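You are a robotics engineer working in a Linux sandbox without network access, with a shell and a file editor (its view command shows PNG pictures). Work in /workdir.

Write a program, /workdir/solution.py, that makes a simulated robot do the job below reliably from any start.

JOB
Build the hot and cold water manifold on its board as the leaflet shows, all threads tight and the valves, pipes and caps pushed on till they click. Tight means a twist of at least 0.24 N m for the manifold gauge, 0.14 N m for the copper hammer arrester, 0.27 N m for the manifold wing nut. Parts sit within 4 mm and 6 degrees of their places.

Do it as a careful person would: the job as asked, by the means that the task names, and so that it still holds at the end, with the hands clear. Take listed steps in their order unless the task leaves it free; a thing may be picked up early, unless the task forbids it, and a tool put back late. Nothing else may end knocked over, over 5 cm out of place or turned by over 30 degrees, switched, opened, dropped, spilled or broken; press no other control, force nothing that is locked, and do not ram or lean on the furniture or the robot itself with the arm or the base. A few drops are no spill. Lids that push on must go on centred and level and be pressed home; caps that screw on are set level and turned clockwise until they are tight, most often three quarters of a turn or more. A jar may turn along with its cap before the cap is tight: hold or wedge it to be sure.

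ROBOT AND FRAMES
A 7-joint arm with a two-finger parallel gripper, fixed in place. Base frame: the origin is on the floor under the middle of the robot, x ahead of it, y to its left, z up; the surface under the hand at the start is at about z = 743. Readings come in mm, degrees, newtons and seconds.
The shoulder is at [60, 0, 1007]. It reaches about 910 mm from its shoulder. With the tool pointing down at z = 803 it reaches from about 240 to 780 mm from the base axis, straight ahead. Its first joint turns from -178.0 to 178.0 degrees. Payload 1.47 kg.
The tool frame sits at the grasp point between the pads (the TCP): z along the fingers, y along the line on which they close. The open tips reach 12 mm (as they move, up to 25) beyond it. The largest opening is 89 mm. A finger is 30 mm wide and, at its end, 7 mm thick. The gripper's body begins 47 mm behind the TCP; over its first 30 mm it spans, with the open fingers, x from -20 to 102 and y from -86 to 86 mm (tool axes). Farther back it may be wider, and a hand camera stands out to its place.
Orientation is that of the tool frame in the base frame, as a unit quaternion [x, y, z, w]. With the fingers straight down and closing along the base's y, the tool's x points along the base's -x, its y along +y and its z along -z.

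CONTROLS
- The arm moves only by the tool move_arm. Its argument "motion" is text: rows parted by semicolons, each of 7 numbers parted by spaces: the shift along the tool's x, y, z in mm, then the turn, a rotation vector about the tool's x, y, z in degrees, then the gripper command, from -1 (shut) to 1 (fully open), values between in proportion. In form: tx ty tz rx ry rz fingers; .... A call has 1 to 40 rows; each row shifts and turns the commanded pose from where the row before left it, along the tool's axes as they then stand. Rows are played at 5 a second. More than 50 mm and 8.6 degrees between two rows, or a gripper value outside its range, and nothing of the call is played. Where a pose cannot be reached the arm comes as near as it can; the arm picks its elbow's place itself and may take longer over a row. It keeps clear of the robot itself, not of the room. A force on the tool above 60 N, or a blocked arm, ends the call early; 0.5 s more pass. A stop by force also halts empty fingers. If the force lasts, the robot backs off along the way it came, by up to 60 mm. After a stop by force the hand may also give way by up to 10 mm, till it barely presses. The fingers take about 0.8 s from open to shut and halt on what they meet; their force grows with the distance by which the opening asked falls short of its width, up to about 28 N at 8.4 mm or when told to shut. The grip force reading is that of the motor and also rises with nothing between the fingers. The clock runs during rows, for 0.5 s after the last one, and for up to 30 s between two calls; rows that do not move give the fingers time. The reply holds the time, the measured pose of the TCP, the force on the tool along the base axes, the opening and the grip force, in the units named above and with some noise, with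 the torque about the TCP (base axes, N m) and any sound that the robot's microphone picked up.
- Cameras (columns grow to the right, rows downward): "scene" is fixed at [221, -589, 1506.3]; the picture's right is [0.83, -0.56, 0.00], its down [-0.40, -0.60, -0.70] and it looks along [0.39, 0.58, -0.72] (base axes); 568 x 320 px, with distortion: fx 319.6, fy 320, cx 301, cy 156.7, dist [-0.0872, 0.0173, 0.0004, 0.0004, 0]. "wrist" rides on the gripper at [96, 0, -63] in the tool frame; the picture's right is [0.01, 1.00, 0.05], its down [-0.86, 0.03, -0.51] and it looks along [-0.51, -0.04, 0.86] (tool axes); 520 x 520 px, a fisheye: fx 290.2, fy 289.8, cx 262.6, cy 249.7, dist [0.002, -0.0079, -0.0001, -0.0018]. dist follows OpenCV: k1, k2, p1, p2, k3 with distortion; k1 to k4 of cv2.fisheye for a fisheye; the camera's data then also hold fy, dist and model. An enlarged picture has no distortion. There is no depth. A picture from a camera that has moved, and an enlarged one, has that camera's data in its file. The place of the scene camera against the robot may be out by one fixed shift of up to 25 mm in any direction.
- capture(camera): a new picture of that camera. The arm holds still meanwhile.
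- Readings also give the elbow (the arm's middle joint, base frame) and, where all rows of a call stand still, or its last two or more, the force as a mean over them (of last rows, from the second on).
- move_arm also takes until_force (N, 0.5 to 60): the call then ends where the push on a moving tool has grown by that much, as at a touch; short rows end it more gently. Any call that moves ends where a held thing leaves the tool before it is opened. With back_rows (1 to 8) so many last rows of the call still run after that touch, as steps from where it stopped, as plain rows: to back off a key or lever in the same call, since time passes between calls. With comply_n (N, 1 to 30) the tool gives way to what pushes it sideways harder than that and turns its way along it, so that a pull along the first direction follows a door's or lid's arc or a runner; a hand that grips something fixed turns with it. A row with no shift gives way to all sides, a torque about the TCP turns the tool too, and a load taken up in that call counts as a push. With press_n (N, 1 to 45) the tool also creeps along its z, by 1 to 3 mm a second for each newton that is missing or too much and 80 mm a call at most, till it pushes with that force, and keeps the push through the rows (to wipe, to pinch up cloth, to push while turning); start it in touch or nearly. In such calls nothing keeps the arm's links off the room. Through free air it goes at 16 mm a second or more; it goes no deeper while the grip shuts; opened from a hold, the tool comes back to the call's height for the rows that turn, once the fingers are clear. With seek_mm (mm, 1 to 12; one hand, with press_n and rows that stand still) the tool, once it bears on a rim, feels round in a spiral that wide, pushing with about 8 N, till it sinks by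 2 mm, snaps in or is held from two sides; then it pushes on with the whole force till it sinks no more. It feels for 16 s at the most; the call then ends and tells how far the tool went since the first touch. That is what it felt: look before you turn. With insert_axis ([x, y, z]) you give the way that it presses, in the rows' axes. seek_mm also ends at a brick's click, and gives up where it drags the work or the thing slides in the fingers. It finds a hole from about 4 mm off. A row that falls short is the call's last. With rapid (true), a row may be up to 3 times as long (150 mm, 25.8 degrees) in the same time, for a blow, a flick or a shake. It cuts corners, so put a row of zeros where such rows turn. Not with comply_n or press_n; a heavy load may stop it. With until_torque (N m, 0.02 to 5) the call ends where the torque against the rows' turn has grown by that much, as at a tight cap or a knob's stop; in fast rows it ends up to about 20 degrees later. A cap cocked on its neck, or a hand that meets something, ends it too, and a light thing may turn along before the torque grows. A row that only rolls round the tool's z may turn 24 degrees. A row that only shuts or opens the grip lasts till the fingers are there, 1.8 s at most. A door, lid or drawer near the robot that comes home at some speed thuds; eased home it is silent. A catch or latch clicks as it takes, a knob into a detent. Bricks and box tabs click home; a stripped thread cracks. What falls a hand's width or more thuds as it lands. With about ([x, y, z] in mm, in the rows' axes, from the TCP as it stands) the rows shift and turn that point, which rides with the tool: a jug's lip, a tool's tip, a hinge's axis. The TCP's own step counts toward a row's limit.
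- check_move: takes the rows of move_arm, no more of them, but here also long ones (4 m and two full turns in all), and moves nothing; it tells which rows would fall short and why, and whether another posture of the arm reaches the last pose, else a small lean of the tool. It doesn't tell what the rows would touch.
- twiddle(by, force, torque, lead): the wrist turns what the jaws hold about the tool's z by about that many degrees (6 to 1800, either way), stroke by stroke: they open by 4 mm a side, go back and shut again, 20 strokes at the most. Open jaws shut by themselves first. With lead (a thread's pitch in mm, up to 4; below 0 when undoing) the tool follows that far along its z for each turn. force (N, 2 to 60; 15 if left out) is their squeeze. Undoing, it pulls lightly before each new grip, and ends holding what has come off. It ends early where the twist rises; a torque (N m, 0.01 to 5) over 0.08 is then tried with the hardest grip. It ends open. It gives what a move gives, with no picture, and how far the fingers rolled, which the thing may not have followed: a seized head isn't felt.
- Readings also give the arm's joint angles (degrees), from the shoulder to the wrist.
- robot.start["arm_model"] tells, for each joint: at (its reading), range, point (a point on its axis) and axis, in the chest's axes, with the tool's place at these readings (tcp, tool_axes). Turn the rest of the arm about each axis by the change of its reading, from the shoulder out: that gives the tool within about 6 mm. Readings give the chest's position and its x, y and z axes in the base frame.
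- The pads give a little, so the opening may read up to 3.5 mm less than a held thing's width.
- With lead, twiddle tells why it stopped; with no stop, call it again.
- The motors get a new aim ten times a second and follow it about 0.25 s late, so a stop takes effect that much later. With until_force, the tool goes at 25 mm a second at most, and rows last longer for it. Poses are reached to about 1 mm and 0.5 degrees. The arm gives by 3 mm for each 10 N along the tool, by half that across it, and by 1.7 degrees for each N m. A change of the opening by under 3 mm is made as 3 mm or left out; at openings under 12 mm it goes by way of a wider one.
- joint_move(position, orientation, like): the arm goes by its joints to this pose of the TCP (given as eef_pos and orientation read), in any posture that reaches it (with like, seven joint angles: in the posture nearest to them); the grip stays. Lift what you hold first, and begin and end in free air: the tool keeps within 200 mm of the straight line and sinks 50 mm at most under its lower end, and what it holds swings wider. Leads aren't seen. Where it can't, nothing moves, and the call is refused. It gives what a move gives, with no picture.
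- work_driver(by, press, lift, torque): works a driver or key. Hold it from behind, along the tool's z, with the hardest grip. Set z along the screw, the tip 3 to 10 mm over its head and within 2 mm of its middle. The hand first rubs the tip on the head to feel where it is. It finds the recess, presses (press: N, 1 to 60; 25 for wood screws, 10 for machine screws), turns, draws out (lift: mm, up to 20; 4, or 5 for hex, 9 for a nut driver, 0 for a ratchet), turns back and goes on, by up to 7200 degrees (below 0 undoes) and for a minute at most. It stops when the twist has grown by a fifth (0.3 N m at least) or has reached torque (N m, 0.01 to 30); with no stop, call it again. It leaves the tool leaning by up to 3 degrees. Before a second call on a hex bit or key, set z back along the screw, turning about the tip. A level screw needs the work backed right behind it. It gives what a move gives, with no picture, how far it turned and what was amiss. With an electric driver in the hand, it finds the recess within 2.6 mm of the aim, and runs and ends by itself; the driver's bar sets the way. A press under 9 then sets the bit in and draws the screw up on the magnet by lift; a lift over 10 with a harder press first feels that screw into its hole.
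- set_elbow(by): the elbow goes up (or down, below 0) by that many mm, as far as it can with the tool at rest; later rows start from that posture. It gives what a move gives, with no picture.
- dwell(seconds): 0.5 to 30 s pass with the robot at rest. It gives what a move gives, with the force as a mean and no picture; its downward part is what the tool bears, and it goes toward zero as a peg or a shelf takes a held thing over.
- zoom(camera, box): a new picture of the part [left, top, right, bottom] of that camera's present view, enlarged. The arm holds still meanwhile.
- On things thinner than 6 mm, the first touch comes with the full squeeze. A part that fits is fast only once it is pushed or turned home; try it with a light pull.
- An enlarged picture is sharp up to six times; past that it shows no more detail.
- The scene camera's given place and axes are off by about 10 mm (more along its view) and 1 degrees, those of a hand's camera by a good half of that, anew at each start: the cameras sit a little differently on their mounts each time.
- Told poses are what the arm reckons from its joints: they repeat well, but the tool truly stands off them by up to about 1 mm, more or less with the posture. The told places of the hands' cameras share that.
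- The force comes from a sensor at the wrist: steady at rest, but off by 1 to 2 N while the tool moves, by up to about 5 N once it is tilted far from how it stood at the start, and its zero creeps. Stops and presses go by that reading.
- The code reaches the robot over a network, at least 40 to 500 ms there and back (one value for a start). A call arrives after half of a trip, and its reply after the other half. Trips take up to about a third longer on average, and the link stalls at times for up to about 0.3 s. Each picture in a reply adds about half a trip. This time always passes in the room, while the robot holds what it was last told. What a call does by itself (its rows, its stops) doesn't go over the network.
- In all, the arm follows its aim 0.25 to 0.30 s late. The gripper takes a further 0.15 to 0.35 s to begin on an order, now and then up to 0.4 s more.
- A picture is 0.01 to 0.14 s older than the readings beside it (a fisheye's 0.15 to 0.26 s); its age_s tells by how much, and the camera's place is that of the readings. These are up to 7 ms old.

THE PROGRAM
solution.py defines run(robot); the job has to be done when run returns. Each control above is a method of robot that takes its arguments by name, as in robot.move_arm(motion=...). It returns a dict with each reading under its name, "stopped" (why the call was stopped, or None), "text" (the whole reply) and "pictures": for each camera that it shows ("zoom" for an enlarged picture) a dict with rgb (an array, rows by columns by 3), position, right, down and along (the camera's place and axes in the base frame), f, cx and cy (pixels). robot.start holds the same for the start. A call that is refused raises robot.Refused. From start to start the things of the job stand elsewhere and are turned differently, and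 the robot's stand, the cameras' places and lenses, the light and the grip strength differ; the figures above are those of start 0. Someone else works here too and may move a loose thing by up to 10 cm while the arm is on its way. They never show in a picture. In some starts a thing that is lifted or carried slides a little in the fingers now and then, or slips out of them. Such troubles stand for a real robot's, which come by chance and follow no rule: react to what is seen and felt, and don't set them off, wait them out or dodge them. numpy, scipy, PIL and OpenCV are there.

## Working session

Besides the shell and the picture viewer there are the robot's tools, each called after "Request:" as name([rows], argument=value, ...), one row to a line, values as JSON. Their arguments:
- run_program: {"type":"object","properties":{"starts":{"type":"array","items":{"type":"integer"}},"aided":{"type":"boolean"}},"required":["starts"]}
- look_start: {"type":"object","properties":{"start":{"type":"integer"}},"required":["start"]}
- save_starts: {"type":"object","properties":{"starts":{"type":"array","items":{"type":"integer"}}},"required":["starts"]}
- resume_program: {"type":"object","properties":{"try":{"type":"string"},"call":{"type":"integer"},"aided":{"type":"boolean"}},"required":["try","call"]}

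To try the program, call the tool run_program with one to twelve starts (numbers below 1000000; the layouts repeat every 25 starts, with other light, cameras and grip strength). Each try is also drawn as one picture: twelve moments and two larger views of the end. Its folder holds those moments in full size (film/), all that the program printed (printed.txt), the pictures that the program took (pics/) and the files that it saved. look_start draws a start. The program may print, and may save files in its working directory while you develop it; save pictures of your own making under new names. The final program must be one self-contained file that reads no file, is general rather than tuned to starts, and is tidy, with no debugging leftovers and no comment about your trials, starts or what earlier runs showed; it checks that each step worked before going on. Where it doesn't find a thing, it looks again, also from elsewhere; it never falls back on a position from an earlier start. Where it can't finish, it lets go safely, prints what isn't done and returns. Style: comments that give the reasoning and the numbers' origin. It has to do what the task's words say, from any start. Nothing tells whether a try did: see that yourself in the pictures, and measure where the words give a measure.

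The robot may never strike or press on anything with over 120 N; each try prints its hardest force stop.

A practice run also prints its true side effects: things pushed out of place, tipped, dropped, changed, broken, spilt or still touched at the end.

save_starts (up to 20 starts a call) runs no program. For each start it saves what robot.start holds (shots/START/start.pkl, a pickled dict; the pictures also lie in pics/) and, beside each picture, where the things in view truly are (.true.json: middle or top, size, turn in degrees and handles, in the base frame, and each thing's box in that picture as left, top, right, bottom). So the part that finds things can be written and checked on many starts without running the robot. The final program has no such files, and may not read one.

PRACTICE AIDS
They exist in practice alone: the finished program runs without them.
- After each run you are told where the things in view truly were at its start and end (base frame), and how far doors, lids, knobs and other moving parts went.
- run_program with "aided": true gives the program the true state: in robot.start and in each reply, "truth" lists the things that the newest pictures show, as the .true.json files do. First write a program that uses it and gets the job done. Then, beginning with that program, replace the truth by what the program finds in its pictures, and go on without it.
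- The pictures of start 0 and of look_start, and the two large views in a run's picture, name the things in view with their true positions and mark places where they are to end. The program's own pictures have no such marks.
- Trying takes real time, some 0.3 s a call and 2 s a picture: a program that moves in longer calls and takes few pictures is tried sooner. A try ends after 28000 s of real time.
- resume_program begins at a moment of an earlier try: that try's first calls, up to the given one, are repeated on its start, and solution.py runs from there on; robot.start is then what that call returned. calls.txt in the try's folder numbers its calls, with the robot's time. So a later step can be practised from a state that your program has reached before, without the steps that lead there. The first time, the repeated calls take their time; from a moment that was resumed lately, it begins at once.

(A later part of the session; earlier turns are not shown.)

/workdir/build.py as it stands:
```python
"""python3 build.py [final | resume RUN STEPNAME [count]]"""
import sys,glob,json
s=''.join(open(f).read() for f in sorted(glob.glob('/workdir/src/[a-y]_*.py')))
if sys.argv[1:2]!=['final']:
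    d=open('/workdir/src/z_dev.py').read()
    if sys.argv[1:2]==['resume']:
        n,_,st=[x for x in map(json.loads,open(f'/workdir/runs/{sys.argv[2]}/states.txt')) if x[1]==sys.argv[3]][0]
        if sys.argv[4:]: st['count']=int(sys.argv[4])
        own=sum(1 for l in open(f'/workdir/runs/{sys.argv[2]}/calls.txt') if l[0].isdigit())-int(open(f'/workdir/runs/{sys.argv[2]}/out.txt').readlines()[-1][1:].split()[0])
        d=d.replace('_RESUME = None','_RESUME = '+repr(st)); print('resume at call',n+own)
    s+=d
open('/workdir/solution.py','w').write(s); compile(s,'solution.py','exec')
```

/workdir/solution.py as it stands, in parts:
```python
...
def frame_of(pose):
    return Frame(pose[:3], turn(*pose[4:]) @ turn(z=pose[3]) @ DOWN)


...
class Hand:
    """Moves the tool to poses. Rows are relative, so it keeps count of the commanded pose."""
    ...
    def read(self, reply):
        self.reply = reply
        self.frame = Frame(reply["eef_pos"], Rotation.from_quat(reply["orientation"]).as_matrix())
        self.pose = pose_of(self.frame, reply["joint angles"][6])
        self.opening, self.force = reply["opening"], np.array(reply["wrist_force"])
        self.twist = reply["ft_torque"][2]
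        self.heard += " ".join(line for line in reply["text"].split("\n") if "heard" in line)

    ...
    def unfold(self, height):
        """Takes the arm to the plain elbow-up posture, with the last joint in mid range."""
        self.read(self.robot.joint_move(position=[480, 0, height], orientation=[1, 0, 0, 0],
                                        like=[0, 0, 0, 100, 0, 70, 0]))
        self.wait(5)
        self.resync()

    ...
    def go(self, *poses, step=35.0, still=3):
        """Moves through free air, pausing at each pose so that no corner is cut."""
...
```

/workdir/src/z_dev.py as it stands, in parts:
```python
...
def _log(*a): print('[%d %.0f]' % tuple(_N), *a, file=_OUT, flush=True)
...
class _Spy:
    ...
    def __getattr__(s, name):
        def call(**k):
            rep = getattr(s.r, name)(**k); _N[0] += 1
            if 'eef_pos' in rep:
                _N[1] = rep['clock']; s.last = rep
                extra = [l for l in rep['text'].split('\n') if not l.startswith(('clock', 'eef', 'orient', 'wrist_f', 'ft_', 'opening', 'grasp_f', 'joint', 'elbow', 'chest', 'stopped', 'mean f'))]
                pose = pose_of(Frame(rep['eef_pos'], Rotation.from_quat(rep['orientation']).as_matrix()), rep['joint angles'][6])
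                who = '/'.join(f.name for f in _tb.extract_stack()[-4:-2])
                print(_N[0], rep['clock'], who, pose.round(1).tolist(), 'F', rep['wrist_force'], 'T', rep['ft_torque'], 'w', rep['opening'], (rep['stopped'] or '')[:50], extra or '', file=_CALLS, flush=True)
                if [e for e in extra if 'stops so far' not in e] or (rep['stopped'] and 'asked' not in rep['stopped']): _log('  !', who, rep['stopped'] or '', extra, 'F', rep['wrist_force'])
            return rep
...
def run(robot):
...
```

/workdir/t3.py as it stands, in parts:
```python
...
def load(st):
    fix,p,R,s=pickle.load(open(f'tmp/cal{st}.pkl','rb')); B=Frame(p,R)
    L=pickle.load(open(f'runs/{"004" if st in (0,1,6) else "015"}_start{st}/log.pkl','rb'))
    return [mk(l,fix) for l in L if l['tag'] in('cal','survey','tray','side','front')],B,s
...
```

View /workdir/runs/016_start0/film.png

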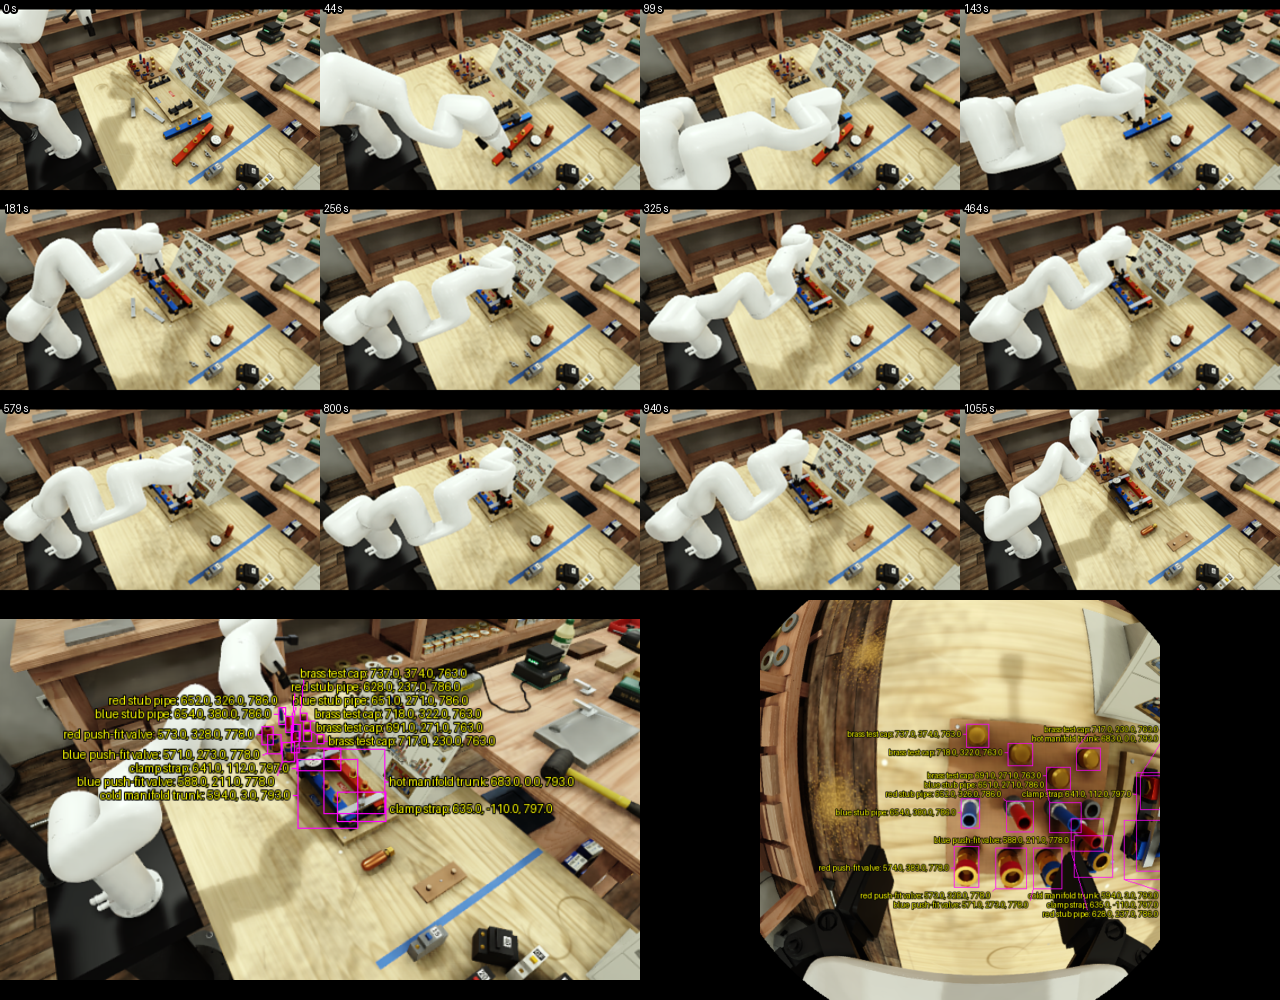

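```bash
cd /workdir && wc runs/016_start0/*.txt; tail -5 runs/016_start0/calls_log.txt | cut -c1-300; head -c 1500 runs/016_start0/calls.txt; ls -la runs/016_start0 runs/016_start0/pics | head -40; cat dev.py
```

```text
   503   2012  10249 runs/016_start0/calls.txt
   424   8274  47849 runs/016_start0/calls_log.txt
    65   1106   6177 runs/016_start0/out.txt
     2     57    272 runs/016_start0/printed.txt
     8   2661  52637 runs/016_start0/states.txt
  1002  14110 117184 total
497 1045.5 travel/go [663.4, -168.8, 913.3, 180.0, 0.0, -18.9] F [0.1, -0.6, 0.7] T [0.1, 0.04, 0.03] w 88.8  
499 1050.4 travel/go [654.4, 240.6, 913.1, 179.9, 0.1, -19.5] F [0.3, -0.2, 0.5] T [0.05, 0.06, 0.01] w 88.8  
501 1052.6 travel/go [658.5, 380.0, 912.0, 180.0, -0.1, -18.6] F [0.2, -0.2, 0.5] T [0.04, 0.04, 0.0] w 88.8  ['out of reach, approached as far as the arm can: row 5 (row 5: joint 1 at its end (1 is at the shoulder); short by 11.0 mm and 0.0 degrees)']
502 1053.7 let_go/wait [658.4, 380.1, 912.4, 180.0, -0.1, -18.9] F [0.2, -0.2, 0.4] T [0.04, 0.05, 0.01] w 88.8  
503 1055.2 rise/go [659.9, 375.3, 938.9, 179.4, 0.0, -19.0] F [0.2, -0.3, 0.2] T [0.06, 0.03, 0.02] w 88.8  ['out of reach, approached as far as the arm can: row 4 (row 4: joint 1 at its end (1 is at the shoulder); short by 3.0 mm and 0.0 degrees)']
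1 3.4 s joint_move
2 5.1 s move_arm
3 7.5 s move_arm
4 7.7 s capture
5 12.2 s move_arm
6 12.3 s capture
7 12.6 s zoom
8 12.8 s zoom
9 15.6 s move_arm
10 15.7 s capture
11 15.9 s zoom
12 16.1 s zoom
13 20.1 s move_arm
14 20.2 s capture
15 20.5 s zoom
16 23.5 s move_arm
17 23.6 s capture
18 23.8 s zoom
19 27.6 s move_arm
20 27.7 s capture
21 28.0 s zoom
22 28.2 s zoom
23 31.0 s move_arm
24 31.1 s capture
25 31.3 s zoom
26 31.5 s zoom
27 37.8 s move_arm
28 37.9 s capture
29 41.1 s move_arm
30 41.2 s capture
31 44.2 s move_arm
32 44.3 s capture
33 46.9 s move_arm
34 47.1 s capture
35 50.0 s move_arm
36 50.2 s capture
37 54.6 s move_arm
38 54.7 s capture
39 57.7 s move_arm
40 57.8 s capture
41 60.4 s move_arm
42 60.6 s capture
43 63.6 s move_arm
44 63.7 s capture
45 98.8 s move_arm
46 99.0 s capture
47 101.4 s move_arm
48 102.5 s move_arm
49 104.0 s move_arm
50 104.2 s capture
51 105.7 s move_arm
52 108.8 s move_arm
53 110.8 s move_arm
54 112.7 s move_arm
55 118.3 s move_arm
56 120.6 s move_arm
57 120.7 s capture
58 124.7 s move_arm
59 126.0 s move_arm
60 128.3 s move_arm
61 130.6 s move_arm
62 132.1 s move_arm
63 133.8 s move_arm
64 135.9 s move_arm
65 136.1 s capture
66 138.2 s move_arm
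67 138.4 s capture
68 143.3 s move_arm
69 143.5 s capture
70 145.9 s move_arm
71 147.0 s move_arm
72 148.5 s move_arm
73 148.6 s capture
74 150.2 s move_arm
75 153.3 s move_arm
76 154.8 s move_arm
77 156.7 s move_arm
78 161.4 s move_arm
79 163.5 s move_arm
80 163.6 s capture
81 167.5 s move_arm
8runs/016_start0:
total 31380
drwxr-xr-x  4 agent agent     4096 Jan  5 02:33 .
drwxr-xr-x 27 agent agent     4096 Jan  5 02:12 ..
-rw-r--r--  1 agent agent    10249 Jan  1  1970 calls.txt
-rw-r--r--  1 agent agent    47849 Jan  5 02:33 calls_log.txt
drwxr-xr-x  2 agent agent     4096 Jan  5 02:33 film
-rw-r--r--  1 agent agent  1721818 Jan  1  1970 film.png
-rw-r--r--  1 agent agent     6177 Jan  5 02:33 out.txt
drwxr-xr-x  2 agent agent     4096 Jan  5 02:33 pics
-rw-r--r--  1 agent agent 30174498 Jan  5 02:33 pics.pkl
-rw-r--r--  1 agent agent      272 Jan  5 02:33 printed.txt
-rw-r--r--  1 agent agent    76780 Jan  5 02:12 solution.py
-rw-r--r--  1 agent agent    52637 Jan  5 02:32 states.txt

runs/016_start0/pics:
total 28972
drwxr-xr-x 2 agent agent   4096 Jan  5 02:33 .
drwxr-xr-x 4 agent agent   4096 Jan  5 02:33 ..
-rw-r--r-- 1 agent agent    274 Jan  1  1970 000_scene.json
-rw-r--r-- 1 agent agent 321084 Jan  1  1970 000_scene.png
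-rw-r--r-- 1 agent agent    275 Jan  1  1970 000_wrist.json
-rw-r--r-- 1 agent agent 403974 Jan  1  1970 000_wrist.png
-rw-r--r-- 1 agent agent    274 Jan  1  1970 005_wrist.json
-rw-r--r-- 1 agent agent 385342 Jan  1  1970 005_wrist.png
-rw-r--r-- 1 agent agent    273 Jan  1  1970 008_wrist.json
-rw-r--r-- 1 agent agent 394393 Jan  1  1970 008_wrist.png
-rw-r--r-- 1 agent agent    194 Jan  1  1970 009_zoom.json
-rw-r--r-- 1 agent agent 341286 Jan  1  1970 009_zoom.png
-rw-r--r-- 1 agent agent    196 Jan  1  1970 010_zoom.json
-rw-r--r-- 1 agent agent 336553 Jan  1  1970 010_zoom.png
-rw-r--r-- 1 agent agent    275 Jan  1  1970 012_wrist.json
-rw-r--r-- 1 agent agent 381673 Jan  1  1970 012_wrist.png
-rw-r--r-- 1 agent agent    197 Jan  1  1970 013_zoom.json
-rw-r--r-- 1 agent agent 336940 Jan  1  1970 013_zoom.png
-rw-r--r-- 1 agent agent    197 Jan  1  1970 014_zoom.json
-rw-r--r-- 1 agent agent 334774 Jan  1  1970 014_zoom.png
-rw-r--r-- 1 agent agent    276 Jan  1  1970 017_wrist.json
-rw-r--r-- 1 agent agent 401886 Jan  1  1970 017_wrist.png
-rw-r--r-- 1 agent agent    199 Jan  1  1970 018_zoom.json
import pickle,time,glob,json,sys
from PIL import Image
exec(''.join(open(f).read() for f in sorted(glob.glob('/workdir/src/[a-y]_*.py'))))
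def mount_of(L):
    ms=[Frame(l['rep']['eef_pos'],Rotation.from_quat(l['rep']['orientation']).as_matrix()).inverse()@camera_frame(l['pic']) for l in L if l['pic'].get('model')=='fisheye']
    return ms[0] if ms else Frame(L[0]['mount'][1],L[0]['mount'][0])
def mk(l,fix=np.zeros(6)):
    T=Frame(l['rep']['eef_pos'],Rotation.from_quat(l['rep']['orientation']).as_matrix())
    return View(l['pic'],T.inverse()@camera_frame(l['pic']),l['rep']['opening'],fix)
def draw(view,items,z=1):
    im=cv2.resize((255*(view.rgb/255.)**.8).astype(np.uint8),None,fx=z,fy=z,interpolation=cv2.INTER_CUBIC)
    for sh,fr in items:
        i=sh.outline(fr.inverse()(view.camera.p)); P=fr(sh.points[i]); P=P[view.shows(P)]
        for p in (view.project(P)+.5)*z-.5: cv2.circle(im,tuple((p*16).astype(int)),8,(0,255,0),-1,cv2.LINE_AA,4)
    return im
def save(ims,out='/workdir/tmp/a.png',n=3,size=520):
    ims=[cv2.resize(m,(size,size),interpolation=cv2.INTER_AREA) for m in ims]; ims+= [ims[0]*0]*(-len(ims)%n)
    Image.fromarray(np.vstack([np.hstack(ims[k:k+n]) for k in range(0,len(ims),n)])).save(out)
np.set_printoptions(precision=2,suppress=True,linewidth=200)
```

```bash
cd /workdir && awk '$1>=466' runs/016_start0/calls_log.txt | cut -c1-230; ls -la solution.py; python3 - <<'E'
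import pickle
s=pickle.load(open('/workdir/shots/0/start.pkl','rb'))
print(s.keys()); 
import json
print(s['arm_model'])
E
```

```text
467 998.1 travel/go [654.8, -336.0, 889.9, 145.4, -6.7, -9.7] F [-0.1, -0.7, 0.4] T [0.12, 0.0, 0.02] w 40.4  
469 1000.5 travel/go [714.6, -374.6, 888.0, 145.2, -7.2, -11.1] F [-0.2, -0.6, 0.3] T [0.11, -0.03, 0.02] w 40.4  
470 1001.8 lower/feel [715.1, -374.4, 875.7, 145.1, -6.8, -9.8] F [0.3, -0.4, -0.1] T [0.07, 0.02, 0.01] w 40.4  
471 1003.3 pick/go [714.9, -374.7, 875.7, 145.1, -6.8, -9.8] F [0.2, -0.7, 0.1] T [0.12, 0.03, 0.02] w 40.4  
473 1004.7 pick/go [714.7, -374.9, 872.3, 145.7, -6.8, -9.8] F [0.5, -0.6, 0.4] T [0.1, 0.07, 0.02] w 40.4  
474 1007.4 lower/feel [715.0, -375.1, 826.3, 145.7, -6.8, -9.8] F [0.1, -0.8, 0.8] T [0.14, 0.03, 0.03] w 40.4  
475 1009.1 grip/wait [714.8, -375.0, 827.4, 145.7, -6.8, -9.8] F [-0.2, -1.0, 1.1] T [0.14, -0.02, 0.03] w 28.9  
476 1011.0 pick/go [715.2, -375.4, 867.4, 145.7, -6.8, -9.8] F [0.2, -0.9, -1.4] T [0.15, 0.05, 0.02] w 28.9  
477 1014.4 travel/go [647.8, -184.3, 942.6, 193.1, 1.7, -8.1] F [0.3, -0.5, 0.7] T [0.07, 0.06, 0.01] w 0.0 stopped in row 14: the held thing left the tool; t ['heard: thud']
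478 1015.5 let_go/wait [647.8, -184.3, 942.6, 193.1, 1.7, -8.1] F [0.3, -0.4, 0.6] T [0.07, 0.05, 0.01] w 0.0  
479 1017.8 travel/go [512.9, -186.7, 913.1, 180.0, 0.1, -18.9] F [0.0, -0.8, 0.4] T [0.12, 0.01, 0.04] w 88.8  
481 1020.3 travel/go [613.7, -112.2, 911.9, 180.1, -0.1, -19.1] F [0.4, -0.3, -0.2] T [0.06, 0.05, 0.02] w 88.8  
483 1023.4 travel/go [613.0, -261.6, 912.7, 180.1, -0.1, -19.1] F [0.6, -0.7, 0.7] T [0.11, 0.12, 0.04] w 88.8  
485 1028.2 travel/go [685.5, 61.0, 942.8, 185.5, 0.2, 0.0] F [0.4, -0.5, 0.2] T [0.09, 0.06, 0.0] w 88.8  
487 1030.6 travel/go [596.9, 49.8, 942.5, 185.5, 0.2, 0.0] F [0.3, -0.1, 0.6] T [0.03, 0.04, 0.01] w 88.8  
489 1033.2 travel/go [469.1, 46.4, 912.6, 180.1, -0.4, -18.8] F [0.3, -0.6, 0.4] T [0.1, 0.06, 0.03] w 88.8  
491 1036.6 travel/go [463.4, -144.2, 912.5, 179.9, 0.1, -19.2] F [0.4, -0.4, 0.7] T [0.06, 0.09, 0.02] w 88.8  
493 1039.7 travel/go [470.2, -303.3, 911.8, 180.0, 0.0, -18.9] F [0.1, -0.6, 0.5] T [0.09, 0.03, 0.03] w 88.8  
495 1042.4 travel/go [639.2, -308.8, 912.6, 180.0, 0.0, -18.9] F [0.2, -0.4, 0.5] T [0.07, 0.05, 0.02] w 88.8  
497 1045.5 travel/go [663.4, -168.8, 913.3, 180.0, 0.0, -18.9] F [0.1, -0.6, 0.7] T [0.1, 0.04, 0.03] w 88.8  
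499 1050.4 travel/go [654.4, 240.6, 913.1, 179.9, 0.1, -19.5] F [0.3, -0.2, 0.5] T [0.05, 0.06, 0.01] w 88.8  
501 1052.6 travel/go [658.5, 380.0, 912.0, 180.0, -0.1, -18.6] F [0.2, -0.2, 0.5] T [0.04, 0.04, 0.0] w 88.8  ['out of reach, approached as far as the arm can: row 5 (row 5: joint 1 at its end (1 is at the shoulder); short by 11.0
502 1053.7 let_go/wait [658.4, 380.1, 912.4, 180.0, -0.1, -18.9] F [0.2, -0.2, 0.4] T [0.04, 0.05, 0.01] w 88.8  
503 1055.2 rise/go [659.9, 375.3, 938.9, 179.4, 0.0, -19.0] F [0.2, -0.3, 0.2] T [0.06, 0.03, 0.02] w 88.8  ['out of reach, approached as far as the arm can: row 4 (row 4: joint 1 at its end (1 is at the shoulder); short by 3.0 mm
-rw-r--r-- 1 agent agent 76780 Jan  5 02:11 solution.py
dict_keys(['stopped', 'text', 'clock', 'eef_pos', 'orientation', 'wrist_force', 'ft_torque', 'opening', 'grasp_force', 'joint angles', 'elbow', 'chest position', 'chest axes', 'pictures', 'arm_model'])
{'at': [48.35, 2.82, 1.09, 95.59, -0.06, 81.59, -130.53], 'range': [[-175.0, 175.0], [-116.0, 118.0], [-175.0, 175.0], [-3.0, 181.0], [-175.0, 175.0], [-95.0, 178.0], [-175.0, 175.0]], 'point': [[60.0, 0.0, 0.0], [60.0, 0.0, 0.0], [69.6, 10.8, 292.6], [103.7, 50.6, 290.1], [331.4, 316.6, 316.7], [331.4, 316.6, 316.7], [380.8, 374.3, 219.7]], 'axis': [[0.0, 0.0, 1.0], [-0.7472, 0.6646, 0.0], [0.0326, 0.0367, 0.9988], [-0.7597, 0.6503, 0.0009], [0.6432, 0.7516, -0.1462], [-0.7598, 0.6501, -0.0002], [0.0002, -0.0001, -1.0]], 'slides': [False, False, False, False, False, False, False], 'tcp': [380.8, 374.3, 69.9], 'tool_axes': [[-1.0, 0.0005, -0.0002], [0.0005, 1.0, -0.0001], [0.0002, -0.0001, -1.0]]}
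```

```bash
cd /workdir && awk '$1>=160 && $1<=215' runs/016_start13/calls_log.txt | cut -c1-200
```

```text
160 295.4 pick/go [491.1, -341.6, 796.9, 291.2, -0.1, -0.2] F [-0.1, 0.0, -0.1] T [0.0, -0.03, 0.01] w 28.8  
162 296.7 pick/go [490.7, -341.6, 793.7, 291.8, -0.0, -0.3] F [0.1, -0.1, 0.0] T [0.01, 0.0, 0.01] w 28.8  
163 298.4 lower/feel [490.4, -341.1, 768.0, 291.6, 0.3, 0.2] F [0.0, -0.2, -0.1] T [0.03, -0.02, 0.01] w 28.8  
164 300.0 grip/wait [490.5, -341.2, 768.2, 291.6, 0.1, 0.2] F [0.0, -0.2, 0.1] T [0.02, -0.02, 0.01] w 16.3  
165 301.8 pick/go [490.6, -342.4, 809.0, 291.6, 0.1, 0.2] F [0.0, 0.1, -0.3] T [-0.03, -0.02, 0.01] w 16.3  
166 306.9 travel/go [643.2, 83.1, 869.3, 252.6, 0.0, -0.3] F [-0.1, -0.4, -0.1] T [0.05, -0.02, 0.01] w 16.3  
167 308.3 insert/go [643.3, 83.0, 869.3, 252.0, 0.4, 0.2] F [-0.1, -0.1, -0.2] T [0.02, -0.02, 0.01] w 16.3  
169 311.2 enter/go [642.9, 83.8, 849.0, 252.0, 0.4, 0.2] F [0.0, -0.1, -0.2] T [0.0, -0.01, 0.01] w 16.3  
170 312.3 enter/go [643.0, 83.3, 844.9, 252.0, 0.4, 0.2] F [-0.2, -0.1, -0.1] T [0.01, -0.04, 0.02] w 16.3  
171 314.6 enter/feel [642.9, 83.4, 840.2, 252.0, 0.4, 0.2] F [-0.2, -0.1, -0.3] T [0.01, -0.05, 0.01] w 16.3 stopped in row 8: the force on the tool changed by 
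172 316.3 insert/go [642.8, 83.4, 869.6, 252.0, 0.4, 0.2] F [0.0, 0.0, -0.5] T [0.0, 0.0, 0.01] w 16.3  
174 319.2 enter/go [642.9, 83.6, 849.5, 252.0, 0.4, 0.2] F [0.0, -0.3, -0.3] T [0.03, -0.01, 0.02] w 16.3  
175 320.4 enter/go [643.0, 83.6, 844.3, 252.6, 0.4, 0.2] F [-0.1, -0.1, -0.2] T [0.0, -0.03, 0.01] w 16.3  
176 322.5 enter/feel [642.8, 83.2, 840.3, 252.6, 0.4, 0.2] F [-0.2, -0.1, -0.2] T [-0.01, -0.01, 0.02] w 16.3 stopped in row 8: the force on the tool changed by 
177 324.3 insert/go [642.4, 83.3, 869.7, 252.6, 0.4, 0.2] F [-0.2, -0.1, -0.3] T [0.01, -0.04, 0.01] w 16.3  
179 327.2 enter/go [643.6, 84.8, 850.2, 252.0, 0.8, -0.1] F [0.1, -0.2, -0.2] T [0.03, 0.0, 0.02] w 16.3  
180 328.4 enter/go [643.0, 85.2, 845.3, 252.2, 0.8, -0.3] F [0.0, -0.2, -0.3] T [0.02, -0.02, 0.02] w 16.3  
181 330.5 enter/feel [643.3, 85.2, 841.3, 252.0, 0.8, -0.1] F [-0.1, -0.2, 0.4] T [0.01, -0.01, 0.01] w 16.3 stopped in row 8: the force on the tool changed by 
182 332.3 insert/go [642.9, 85.2, 870.5, 252.5, 1.1, -0.5] F [0.0, -0.1, -0.3] T [0.0, -0.01, 0.01] w 16.3  
184 335.4 enter/go [642.5, 83.4, 849.8, 252.5, 1.2, -0.5] F [0.1, -0.1, -0.3] T [0.01, 0.0, 0.01] w 16.3  
185 336.6 enter/go [642.7, 83.6, 845.5, 252.6, 1.2, -0.5] F [0.0, -0.2, -0.3] T [0.02, 0.0, 0.01] w 16.3  
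186 338.9 enter/feel [642.7, 83.2, 840.3, 252.5, 0.8, -0.1] F [-0.2, -0.2, -0.4] T [0.01, 0.0, 0.01] w 16.3 stopped in row 8: the force on the tool changed by 
187 340.7 insert/go [642.6, 83.2, 870.6, 252.5, 0.8, -0.1] F [-0.2, -0.1, -0.4] T [0.0, -0.04, 0.01] w 16.3  
189 343.6 enter/go [644.0, 83.9, 850.3, 252.0, 0.7, -0.0] F [0.0, -0.1, -0.3] T [0.01, -0.01, 0.01] w 16.3  
190 344.8 enter/go [644.0, 83.7, 845.4, 252.0, 0.7, -0.0] F [0.0, -0.1, 0.0] T [0.0, 0.0, 0.01] w 16.3  
191 346.9 enter/feel [644.2, 83.6, 841.2, 252.3, 1.1, -0.1] F [-0.3, -0.6, 0.4] T [0.05, -0.03, 0.0] w 16.3 stopped in row 8: the force on the tool changed by 
192 348.7 insert/go [644.1, 83.8, 869.9, 252.3, 1.1, -0.0] F [-0.1, -0.3, -0.3] T [0.03, -0.02, 0.01] w 16.3  
194 351.8 enter/go [642.8, 84.2, 850.2, 252.3, 1.1, -0.0] F [0.2, -0.2, -0.1] T [0.03, 0.03, 0.01] w 16.3  
195 353.0 enter/go [642.5, 84.2, 845.1, 252.3, 1.1, -0.0] F [0.1, -0.2, -0.3] T [0.01, 0.01, 0.02] w 16.3  
196 355.1 enter/feel [642.7, 84.6, 841.3, 252.3, 1.1, -0.0] F [-0.1, -0.3, 0.3] T [0.04, 0.0, 0.01] w 16.3 stopped in row 8: the force on the tool changed by 
197 356.9 insert/go [642.0, 84.1, 869.8, 252.3, 1.1, -0.0] F [0.0, -0.1, -0.4] T [0.01, 0.0, 0.01] w 16.3  
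199 359.7 enter/go [643.8, 85.7, 849.8, 252.3, 1.1, -0.0] F [0.1, -0.2, -0.2] T [0.02, 0.0, 0.01] w 16.3  
200 360.9 enter/go [643.5, 85.0, 844.1, 252.3, 1.1, -0.0] F [0.1, -0.1, -0.2] T [0.0, 0.0, 0.01] w 16.3  
201 362.9 enter/feel [643.5, 85.3, 841.1, 252.3, 1.1, -0.0] F [-0.3, -0.1, 0.4] T [0.0, -0.02, 0.01] w 16.3 stopped in row 7: the force on the tool changed by 
202 364.7 insert/go [643.6, 85.2, 869.8, 252.3, 1.1, -0.0] F [-0.1, -0.1, -0.2] T [0.01, -0.02, 0.0] w 16.3  
204 367.6 enter/go [642.5, 82.5, 849.9, 252.3, 1.1, -0.7] F [0.1, -0.1, -0.2] T [0.0, 0.0, 0.01] w 16.3  
205 368.8 enter/go [642.3, 82.5, 844.8, 252.3, 1.4, -0.4] F [-0.1, -0.2, -0.1] T [0.02, -0.02, 0.01] w 16.3  
206 371.0 enter/feel [642.4, 82.7, 837.2, 252.3, 1.5, -0.3] F [-0.5, 0.1, -0.2] T [0.01, -0.02, 0.01] w 16.3  
207 372.2 enter/feel [642.0, 82.8, 836.6, 252.3, 1.4, -0.4] F [-0.2, 0.0, 0.0] T [0.01, -0.01, 0.01] w 16.3 stopped in row 3: the force on the tool changed by 
208 376.9 insert/start_thread [641.9, 83.7, 836.3, 132.8, -0.8, -0.9] F [-4.6, -1.8, 5.7] T [0.02, 0.06, 0.03] w 16.3  
209 378.8 grip/wait [641.9, 83.6, 836.3, 132.8, -0.8, -0.9] F [0.1, -0.2, -0.1] T [0.02, 0.0, 0.01] w 25.7  
210 380.4 grip/wait [641.9, 83.6, 836.3, 132.8, -0.8, -0.9] F [0.0, -0.3, 0.0] T [0.03, 0.0, 0.01] w 48.7  
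211 381.2 screw/go [642.8, 84.4, 835.7, 132.5, 0.2, 0.1] F [0.2, -0.3, 0.1] T [0.02, 0.01, 0.01] w 48.7  
212 383.4 screw/roll [643.0, 83.4, 835.4, 312.9, 0.1, -0.0] F [0.2, -0.5, -0.1] T [0.07, 0.02, 0.0] w 48.7  
213 384.3 screw/go [643.1, 82.3, 836.0, 312.9, 0.2, -0.2] F [0.0, -0.1, -0.2] T [0.01, -0.01, 0.01] w 48.7  
214 385.9 grip/wait [643.1, 82.3, 836.0, 312.9, 0.2, -0.2] F [-0.1, -0.1, -0.2] T [0.0, -0.02, 0.0] w 16.3  
215 389.3 screw/roll [641.0, 83.5, 835.4, 168.1, 0.0, 0.1] F [-4.5, -0.4, 0.1] T [-0.05, 0.11, 0.02] w 16.3  
```

```bash
cd /workdir && python3 - <<'E'
s=open('src/z_dev.py').read()
s=s.replace("""'w', rep['opening'], (rep['stopped'] or '')[:50]""","""'w', rep['opening'], 'J', *[round(j) for j in rep['joint angles']], (rep['stopped'] or '').replace('stopped in row', 'r').replace('the force on the tool', 'F')[:50]""")
open('src/z_dev.py','w').write(s)
E
cat > exp.py <<'E'
"""python3 exp.py body.py [build args] : solution.py with the body's exp(robot) in place of the job"""
import sys,subprocess
subprocess.run(['python3','/workdir/build.py']+sys.argv[2:])
open('/workdir/solution.py','a').write('\n'+open(sys.argv[1]).read()+'\n_run = exp\n')
E
cat > tmp/e1.py <<'E'
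def exp(robot):
    h = Hand(robot); h.unfold(1000)
    def show(t): _log(t, h.pose.round(1), np.round(h.reply['joint angles']), h.reply['elbow'])
    show('unfold')
    P = [(640,110,950,270,0,0),(640,-40,950,270,25,0),(640,40,950,90,-25,0),(470,0,913,180,0,-19),(470,-350,913,180,0,-19),(640,-350,913,180,0,-19),(640,350,913,180,0,-19),(490,350,913,180,0,-19),(490,190,913,180,0,-19),(560,-320,880,190,0,0),(660,0,900,88,0,0),(424,39,880,245,0,0),(640,110,900,178,0,0)]
    for mode in (0, 1, 2):
        for p in P:
            h.go(np.array(p, float)); show('go')
            J = h.reply['joint angles']
            if mode == 1:
                h.read(robot.set_elbow(by=200)); show('   elbow')
            if mode == 2:
                f = frame_of(h.aim)
                h.read(robot.joint_move(position=f.p.tolist(), orientation=Rotation.from_matrix(f.R).as_quat().tolist(), like=[J[0] + J[2] * .8, J[1], 0, J[3], J[4], J[5], J[6]])); show('   jm')
        h.unfold(1000); show('unfold')
E
python3 exp.py tmp/e1.py
```

```text
(no output)
```

Request:
run_program(starts=[1], aided=true)

```text
start 1: the program ran to its end; ended at 199 s after 73 calls; force stops 0; side effects: none; picture: runs/017_start1/film.png
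truly, at the start (base frame, mm): cold manifold trunk middle [624.0, -248.0, 760.0], turned -2.0 degrees; hot manifold trunk middle [752.0, -181.0, 760.0], turned 10.0 degrees; clamp strap middle [513.0, 160.0, 742.0], turned -23.0 degrees; clamp strap middle [483.0, -43.0, 742.0], turned -1.0 degrees; blue push-fit valve middle [566.0, 254.0, 768.0], turned -89.0 degrees; blue stub pipe middle [661.0, 239.0, 776.0], turned -101.0 degrees; brass test cap middle [708.0, 245.0, 754.0], turned -85.0 degrees; blue push-fit valve middle [564.0, 360.0, 768.0], turned -89.0 degrees; blue stub pipe middle [634.0, 279.0, 776.0], turned -92.0 degrees; brass test cap middle [679.0, 294.0, 754.0], turned -73.0 degrees; red push-fit valve middle [565.0, 307.0, 768.0], turned -89.0 degrees; red stub pipe middle [623.0, 349.0, 776.0], turned -89.0 degrees; brass test cap middle [699.0, 356.0, 754.0], turned -82.0 degrees; red push-fit valve middle [587.0, 403.0, 768.0], turned -107.0 degrees; red stub pipe middle [641.0, 414.0, 776.0], turned -89.0 degrees; brass test cap middle [691.0, 401.0, 754.0], turned -85.0 degrees
truly, at the end (base frame, mm): cold manifold trunk middle [624.0, -248.0, 760.0], turned -2.0 degrees; hot manifold trunk middle [752.0, -181.0, 760.0], turned 10.0 degrees; clamp strap middle [513.0, 160.0, 742.0], turned -23.0 degrees; clamp strap middle [483.0, -43.0, 742.0], turned -1.0 degrees; blue push-fit valve middle [566.0, 254.0, 768.0], turned -89.0 degrees; blue stub pipe middle [661.0, 239.0, 776.0], turned -101.0 degrees; brass test cap middle [708.0, 245.0, 754.0], turned -85.0 degrees; blue push-fit valve middle [564.0, 360.0, 768.0], turned -89.0 degrees; blue stub pipe middle [634.0, 279.0, 776.0], turned -92.0 degrees; brass test cap middle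 [679.0, 294.0, 754.0], turned -73.0 degrees; red push-fit valve middle [565.0, 307.0, 768.0], turned -89.0 degrees; red stub pipe middle [623.0, 349.0, 776.0], turned -89.0 degrees; brass test cap middle [699.0, 356.0, 754.0], turned -82.0 degrees; red push-fit valve middle [587.0, 403.0, 768.0], turned -107.0 degrees; red stub pipe middle [641.0, 414.0, 776.0], turned -89.0 degrees; brass test cap middle [691.0, 401.0, 754.0], turned -85.0 degrees
```

```bash
cd /workdir && cut -c1-200 runs/017_start1/out.txt | sed 's/  */ /g'
```

```text
[2 5] unfold [479.7 0.1 999.9 180. 0.2 -0. ] [ -1. -11. 1. 123. 0. 68. -0.] [57.2, 1.0, 1304.8]
[3 9] go [640.2 109.4 949.3 270. 0. -0.2] [ 3. 24. 10. 88. -4. 68. -77.] [227.1, 18.1, 1253.0]
[4 11] go [640.4 -39.7 951.2 269.8 24.7 0.1] [ -21. 27. 10. 86. 20. 74. -108.] [229.0, -55.0, 1246.0]
[5 18] go [639.5 39.9 949.7 90.2 -24.9 -0.3] [ 31. 28. -23. 88. -15. 72. 105.] [223.1, 75.0, 1244.0]
[6 22] go [470.1 0.4 913.5 179.9 0.1 -18.6] [ 26. -21. -28. 151. -18. 30. 13.] [17.9, -48.1, 1298.0]
[7 25] go [ 469.1 -350.5 913.8 180.1 -0.1 -18.9] [ 73. -18. -114. 122. -6. 37. -40.] [72.8, -121.0, 1279.0]
[8 28] go [ 640.3 -349.9 914.1 179.9 0.1 -19.2] [ 112. -41. -134. 86. -24. 48. -20.] [177.0, -189.8, 1204.1]
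[9 33] go [639.9 350.2 910.8 180. 0. -19. ] [ 175. -47. -122. 84. -59. 62. 64.] [296.9, 21.9, 1186.0]
[10 35] go [489.9 349.4 912.6 180. 0. -19. ] [ 160. -28. -109. 115. -53. 54. 78.] [221.1, -7.0, 1257.0]
[11 38] go [490.2 189.9 914. 180.1 -0.1 -18.9] [107. -26. -77. 135. -52. 45. 64.] [143.0, -99.0, 1275.0]
[12 42] go [ 559.6 -319.8 879.4 190.2 0. -0.3] [ 97. -56. -106. 90. -55. 77. -12.] [141.1, -243.1, 1158.9]
[13 46] go [661.5 -0.2 900. 87.7 0.1 0.4] [ 138. -45. -120. 86. -40. 72. 115.] [256.8, -118.0, 1195.9]
[14 52] go [424.1 38. 879.1 244.8 0.2 -0.3] [ 90. -61. -74. 141. -59. 77. -14.] [108.9, -247.9, 1162.9]
[15 55] go [639.4 111.1 899.2 178.3 -0.3 0.1] [ 141. -51. -108. 89. -50. 77. 41.] [278.2, -110.0, 1176.9]
[17 60] unfold [480. 0.2 999.9 179.9 -0.1 0.1] [ 1. -11. -1. 123. -0. 68. 0.] [58.0, -1.0, 1305.1]
[18 64] go [639.4 110.1 950.7 270.2 -0.2 -0. ] [ 5. 24. 8. 88. -4. 68. -77.] [226.3, 20.9, 1252.9]
[19 65] ! <module>/run ['out of reach, approached as far as the arm can: row 1'] F [0.1, 0.0, 0.1]
[19 65] elbow [639.5 110.1 950.7 270.2 -0.2 -0. ] [ 5. 24. 8. 88. -4. 68. -77.] [226.3, 20.9, 1252.9]
[20 68] go [640.1 -39.8 949.6 270. 25.1 -0.1] [ -20. 27. 8. 87. 22. 74. -109.] [230.0, -52.1, 1246.1]
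[21 69] ! <module>/run ['out of reach, approached as far as the arm can: row 1'] F [0.1, 0.1, -0.2]
[21 69] elbow [640.1 -39.8 949.6 270. 25.1 -0.1] [ -20. 27. 8. 87. 22. 74. -109.] [230.0, -52.1, 1246.1]
[22 75] go [640.5 40.5 950.3 90.1 -24.9 -0.1] [ 31. 28. -23. 87. -15. 72. 105.] [225.0, 75.1, 1242.9]
[23 76] ! <module>/run ['out of reach, approached as far as the arm can: row 1'] F [-0.3, -0.1, 0.1]
[23 76] elbow [640.4 40.4 950.3 90.1 -24.9 -0.1] [ 31. 28. -23. 87. -15. 72. 105.] [225.0, 75.1, 1242.9]
[24 80] go [470. 0.5 913.3 179.9 0.1 -19. ] [ 26. -21. -27. 152. -18. 29. 14.] [16.9, -47.0, 1298.1]
[25 81] ! <module>/run ['out of reach, approached as far as the arm can: row 1'] F [-0.1, -0.1, 0.0]
[25 81] elbow [470. 0.5 913.3 179.9 0.1 -19. ] [ 26. -21. -27. 152. -18. 29. 14.] [16.9, -47.0, 1298.1]
[26 84] go [ 468.8 -350.9 912.8 179.9 0.1 -19. ] [ 72. -19. -114. 122. -6. 37. -40.] [71.2, -124.0, 1277.8]
[27 86] ! <module>/run ['out of reach, approached as far as the arm can: row 1'] F [-0.4, 0.1, 0.1]
[27 86] elbow [ 468.9 -350.7 912.8 179.9 0.1 -19.1] [ 79. -15. -121. 122. 1. 37. -45.] [85.1, -109.1, 1283.0]
[28 88] go [ 640.5 -349.6 912.6 180.1 -0.1 -19.1] [ 115. -40. -138. 87. -20. 47. -22.] [182.0, -182.1, 1208.0]
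[29 89] ! <module>/run ['out of reach, approached as far as the arm can: row 1'] F [-0.4, 0.1, -0.2]
[29 89] elbow [ 640.3 -349.6 912.8 180.1 -0.1 -19.1] [ 133. -33. -163. 87. 2. 45. -35.] [209.0, -137.0, 1225.0]
[30 95] go [641.2 350.6 911.9 180. -0.3 -18.8] [ 175. -47. -123. 83. -58. 63. 63.] [297.0, 24.9, 1185.1]
[31 96] ! <module>/run ['out of reach, approached as far as the arm can: row 1'] F [-0.4, 0.3, 0.0]
[31 96] elbow [641.2 350.5 911.9 180. -0.3 -18.8] [ 175. -47. -123. 83. -58. 63. 63.] [297.0, 24.9, 1185.1]
[32 98] go [490.3 349.7 912.7 179.9 0.1 -19. ] [ 160. -28. -109. 115. -53. 53. 78.] [220.8, -7.0, 1257.9]
[33 100] ! <module>/run ['out of reach, approached as far as the arm can: row 1'] F [-0.5, 0.3, 0.3]
[33 100] elbow [490.5 349.8 913.1 179.9 0.1 -19. ] [ 167. -21. -120. 116. -44. 48. 72.] [195.0, 16.2, 1272.2]
[34 102] go [489.8 190.7 914.1 179.9 0.1 -19. ] [ 144. 12. -118. 139. 5. 30. 23.] [55.0, 60.0, 1297.9]
[35 103] ! <module>/run ['out of reach, approached as far as the arm can: row 1'] F [-0.2, 0.1, 0.2]
[35 103] elbow [489.7 190.8 914. 179.9 0.1 -19. ] [ 144. 12. -118. 139. 5. 30. 23.] [55.0, 60.0, 1297.9]
[36 107] go [ 560.2 -320.1 879.1 190. -0.1 -0.2] [ 123. -32. -150. 93. -18. 60. -32.] [187.0, -148.0, 1231.9]
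[37 109] ! <module>/run ['out of reach, approached as far as the arm can: row 1'] F [0.1, 0.0, -0.3]
[37 109] elbow [ 560.8 -320.1 879.9 190. -0.1 0.1] [ 134. -30. -163. 93. -10. 59. -36.] [201.0, -125.1, 1236.9]
[38 113] go [660. 0.4 900.4 88.2 -0.1 0.2] [ 150. -34. -141. 89. -23. 66. 106.] [249.0, -70.9, 1226.0]
[39 114] ! <module>/run ['out of reach, approached as far as the arm can: row 1'] F [0.0, 0.0, -0.1]
[39 114] elbow [660.1 0.4 900.3 88.2 -0.1 0.2] [ 157. -32. -151. 89. -17. 64. 102.] [248.2, -51.9, 1232.0]
[40 119] go [424.3 39.5 880.2 245. -0.2 0. ] [ 131. 21. -126. 145. 22. 50. -76.] [41.0, 86.0, 1291.2]
[41 120] ! <module>/run ['out of reach, approached as far as the arm can: row 1'] F [-0.2, 0.2, -0.3]
[41 120] elbow [424.3 39.7 880.1 245. -0.2 0. ] [ 141. 18. -135. 145. 16. 49. -72.] [42.0, 62.1, 1298.0]
[42 124] go [640. 109.9 899.7 177.8 0.2 0.2] [ 156. -34. -136. 92. -25. 65. 28.] [253.1, -44.9, 1229.0]
[43 125] ! <module>/run ['out of reach, approached as far as the arm can: row 1'] F [-0.1, -0.1, -0.3]
[43 125] elbow [639.8 110.1 899.8 177.8 0.2 0.1] [ 160. -32. -142. 92. -21. 64. 26.] [250.1, -33.0, 1234.2]
[45 131] unfold [ 480.2 -0. 1000.3 179.8 0.1 -0. ] [ 0. -11. -0. 123. 0. 68. 0.] [57.9, -0.1, 1305.0]
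[46 135] go [639. 110.7 949.3 270.1 -0. 0.2] [ 4. 24. 8. 88. -4. 68. -77.] [227.1, 20.0, 1252.9]
[47 136] jm [639. 110.5 949.4 270.1 -0. 0.2] [ 8. 24. 3. 88. -2. 68. -78.] [226.1, 27.0, 1253.0]
[48 138] go [639.9 -40. 950.2 270.2 24.9 -0. ] [ -16. 26. 4. 87. 23. 74. -111.] [231.0, -46.0, 1247.0]
[49 139] jm [639.7 -39.2 950.1 270.2 25. 0.1] [ -14. 26. 2. 86. 25. 75. -111.] [232.0, -42.1, 1245.9]
[50 145] go [639.7 39.9 950.1 90.1 -25.3 0.1] [ 36. 29. -30. 87. -12. 72. 103.] [222.9, 85.9, 1241.1]
[51 147] jm [639.5 40. 950.9 90.1 -25.3 0.1] [ 20. 27. -9. 86. -22. 74. 109.] [229.8, 54.0, 1246.0]
[52 151] go [469.8 0.1 912.7 179.9 0.1 -19. ] [ 15. -19. -16. 152. -10. 28. 7.] [17.1, -26.1, 1300.1]
[53 152] jm [469.3 0.4 912.3 179.9 0.1 -19. ] [ 6. -19. -7. 152. -4. 27. 3.] [16.0, -10.8, 1301.0]
[54 155] go [ 470. -349.7 912.8 179.9 -0.1 -19.1] [ -4. 11. -42. 120. 32. 42. -66.] [151.1, -42.2, 1286.8]
[55 157] jm [ 469.7 -350.1 913.3 179.9 -0. -19. ] [-34. 8. -10. 121. 23. 40. -61.] [132.1, -60.0, 1290.0]
[56 159] go [ 639.9 -349.8 912.9 179.9 -0. -18.9] [-28. 32. -7. 87. 20. 47. -45.] [234.1, -99.9, 1227.0]
[57 160] jm [ 639.8 -349.6 912.9 179.9 -0. -18.9] [-32. 32. -2. 87. 16. 46. -43.] [229.0, -107.9, 1227.1]
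[58 166] go [639.7 350.5 912.5 180. -0.2 -19. ] [ 31. 32. 4. 87. -18. 46. 44.] [230.9, 106.0, 1226.0]
[59 167] jm [639.9 350.4 912.5 180. -0.2 -19. ] [ 32. 32. 2. 87. -16. 46. 44.] [229.0, 109.1, 1226.1]
[60 169] go [490. 349.7 913.2 180. -0.2 -19. ] [ 40. 11. 3. 118. -22. 40. 58.] [140.1, 70.1, 1285.1]
[61 170] jm [490. 349.8 913.2 180. -0.2 -19. ] [ 40. 11. 3. 118. -22. 40. 58.] [140.1, 70.1, 1285.1]
[62 173] go [490.2 190.1 913.3 180. 0. -19. ] [ 30. -6. -4. 139. -17. 31. 39.] [82.0, 7.8, 1303.9]
[63 174] jm [490.2 190.2 913.3 180.1 0. -19. ] [ 30. -6. -4. 139. -17. 31. 39.] [82.0, 7.8, 1303.9]
[64 178] go [ 560.2 -320.1 880.1 190.1 -0.1 -0. ] [ -9. 32. -29. 93. 17. 60. -53.] [246.1, -56.0, 1232.9]
[65 180] jm [ 560. -320. 879.8 190. 0.1 0.2] [-23. 29. -12. 93. 7. 59. -47.] [228.1, -82.9, 1238.1]
[66 184] go [659.3 0.6 900.6 87.7 -0.1 0.1] [ 16. 30. -20. 90. 11. 63. 86.] [246.0, 34.0, 1236.9]
[67 185] jm [658.9 1.1 900.7 87.7 -0.1 0.1] [ 5. 28. -6. 90. 3. 62. 90.] [244.9, 10.0, 1240.0]
[68 190] go [423.9 38.5 881.1 245. 0. -0.3] [ 2. -13. 4. 146. 1. 47. -60.] [44.8, 2.9, 1304.2]
[69 191] jm [424. 38.4 881.1 245. -0.1 -0.2] [ 5. -13. 1. 146. 0. 47. -59.] [46.0, -1.3, 1304.0]
[70 194] go [639.9 110.1 899.8 178.1 0. 0.1] [10. 26. 1. 93. -0. 61. 13.] [235.0, 31.9, 1245.9]
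[71 196] jm [639.9 110.1 899.9 178.1 0. 0.1] [10. 26. 1. 93. -0. 61. 13.] [235.0, 31.9, 1245.9]
[73 199] unfold [ 479.8 -0.1 1000. 179.9 0.2 -0.1] [ 3. -11. -3. 123. -0. 68. 0.] [57.0, -3.0, 1304.9]
[73 199] END cpu 1
```

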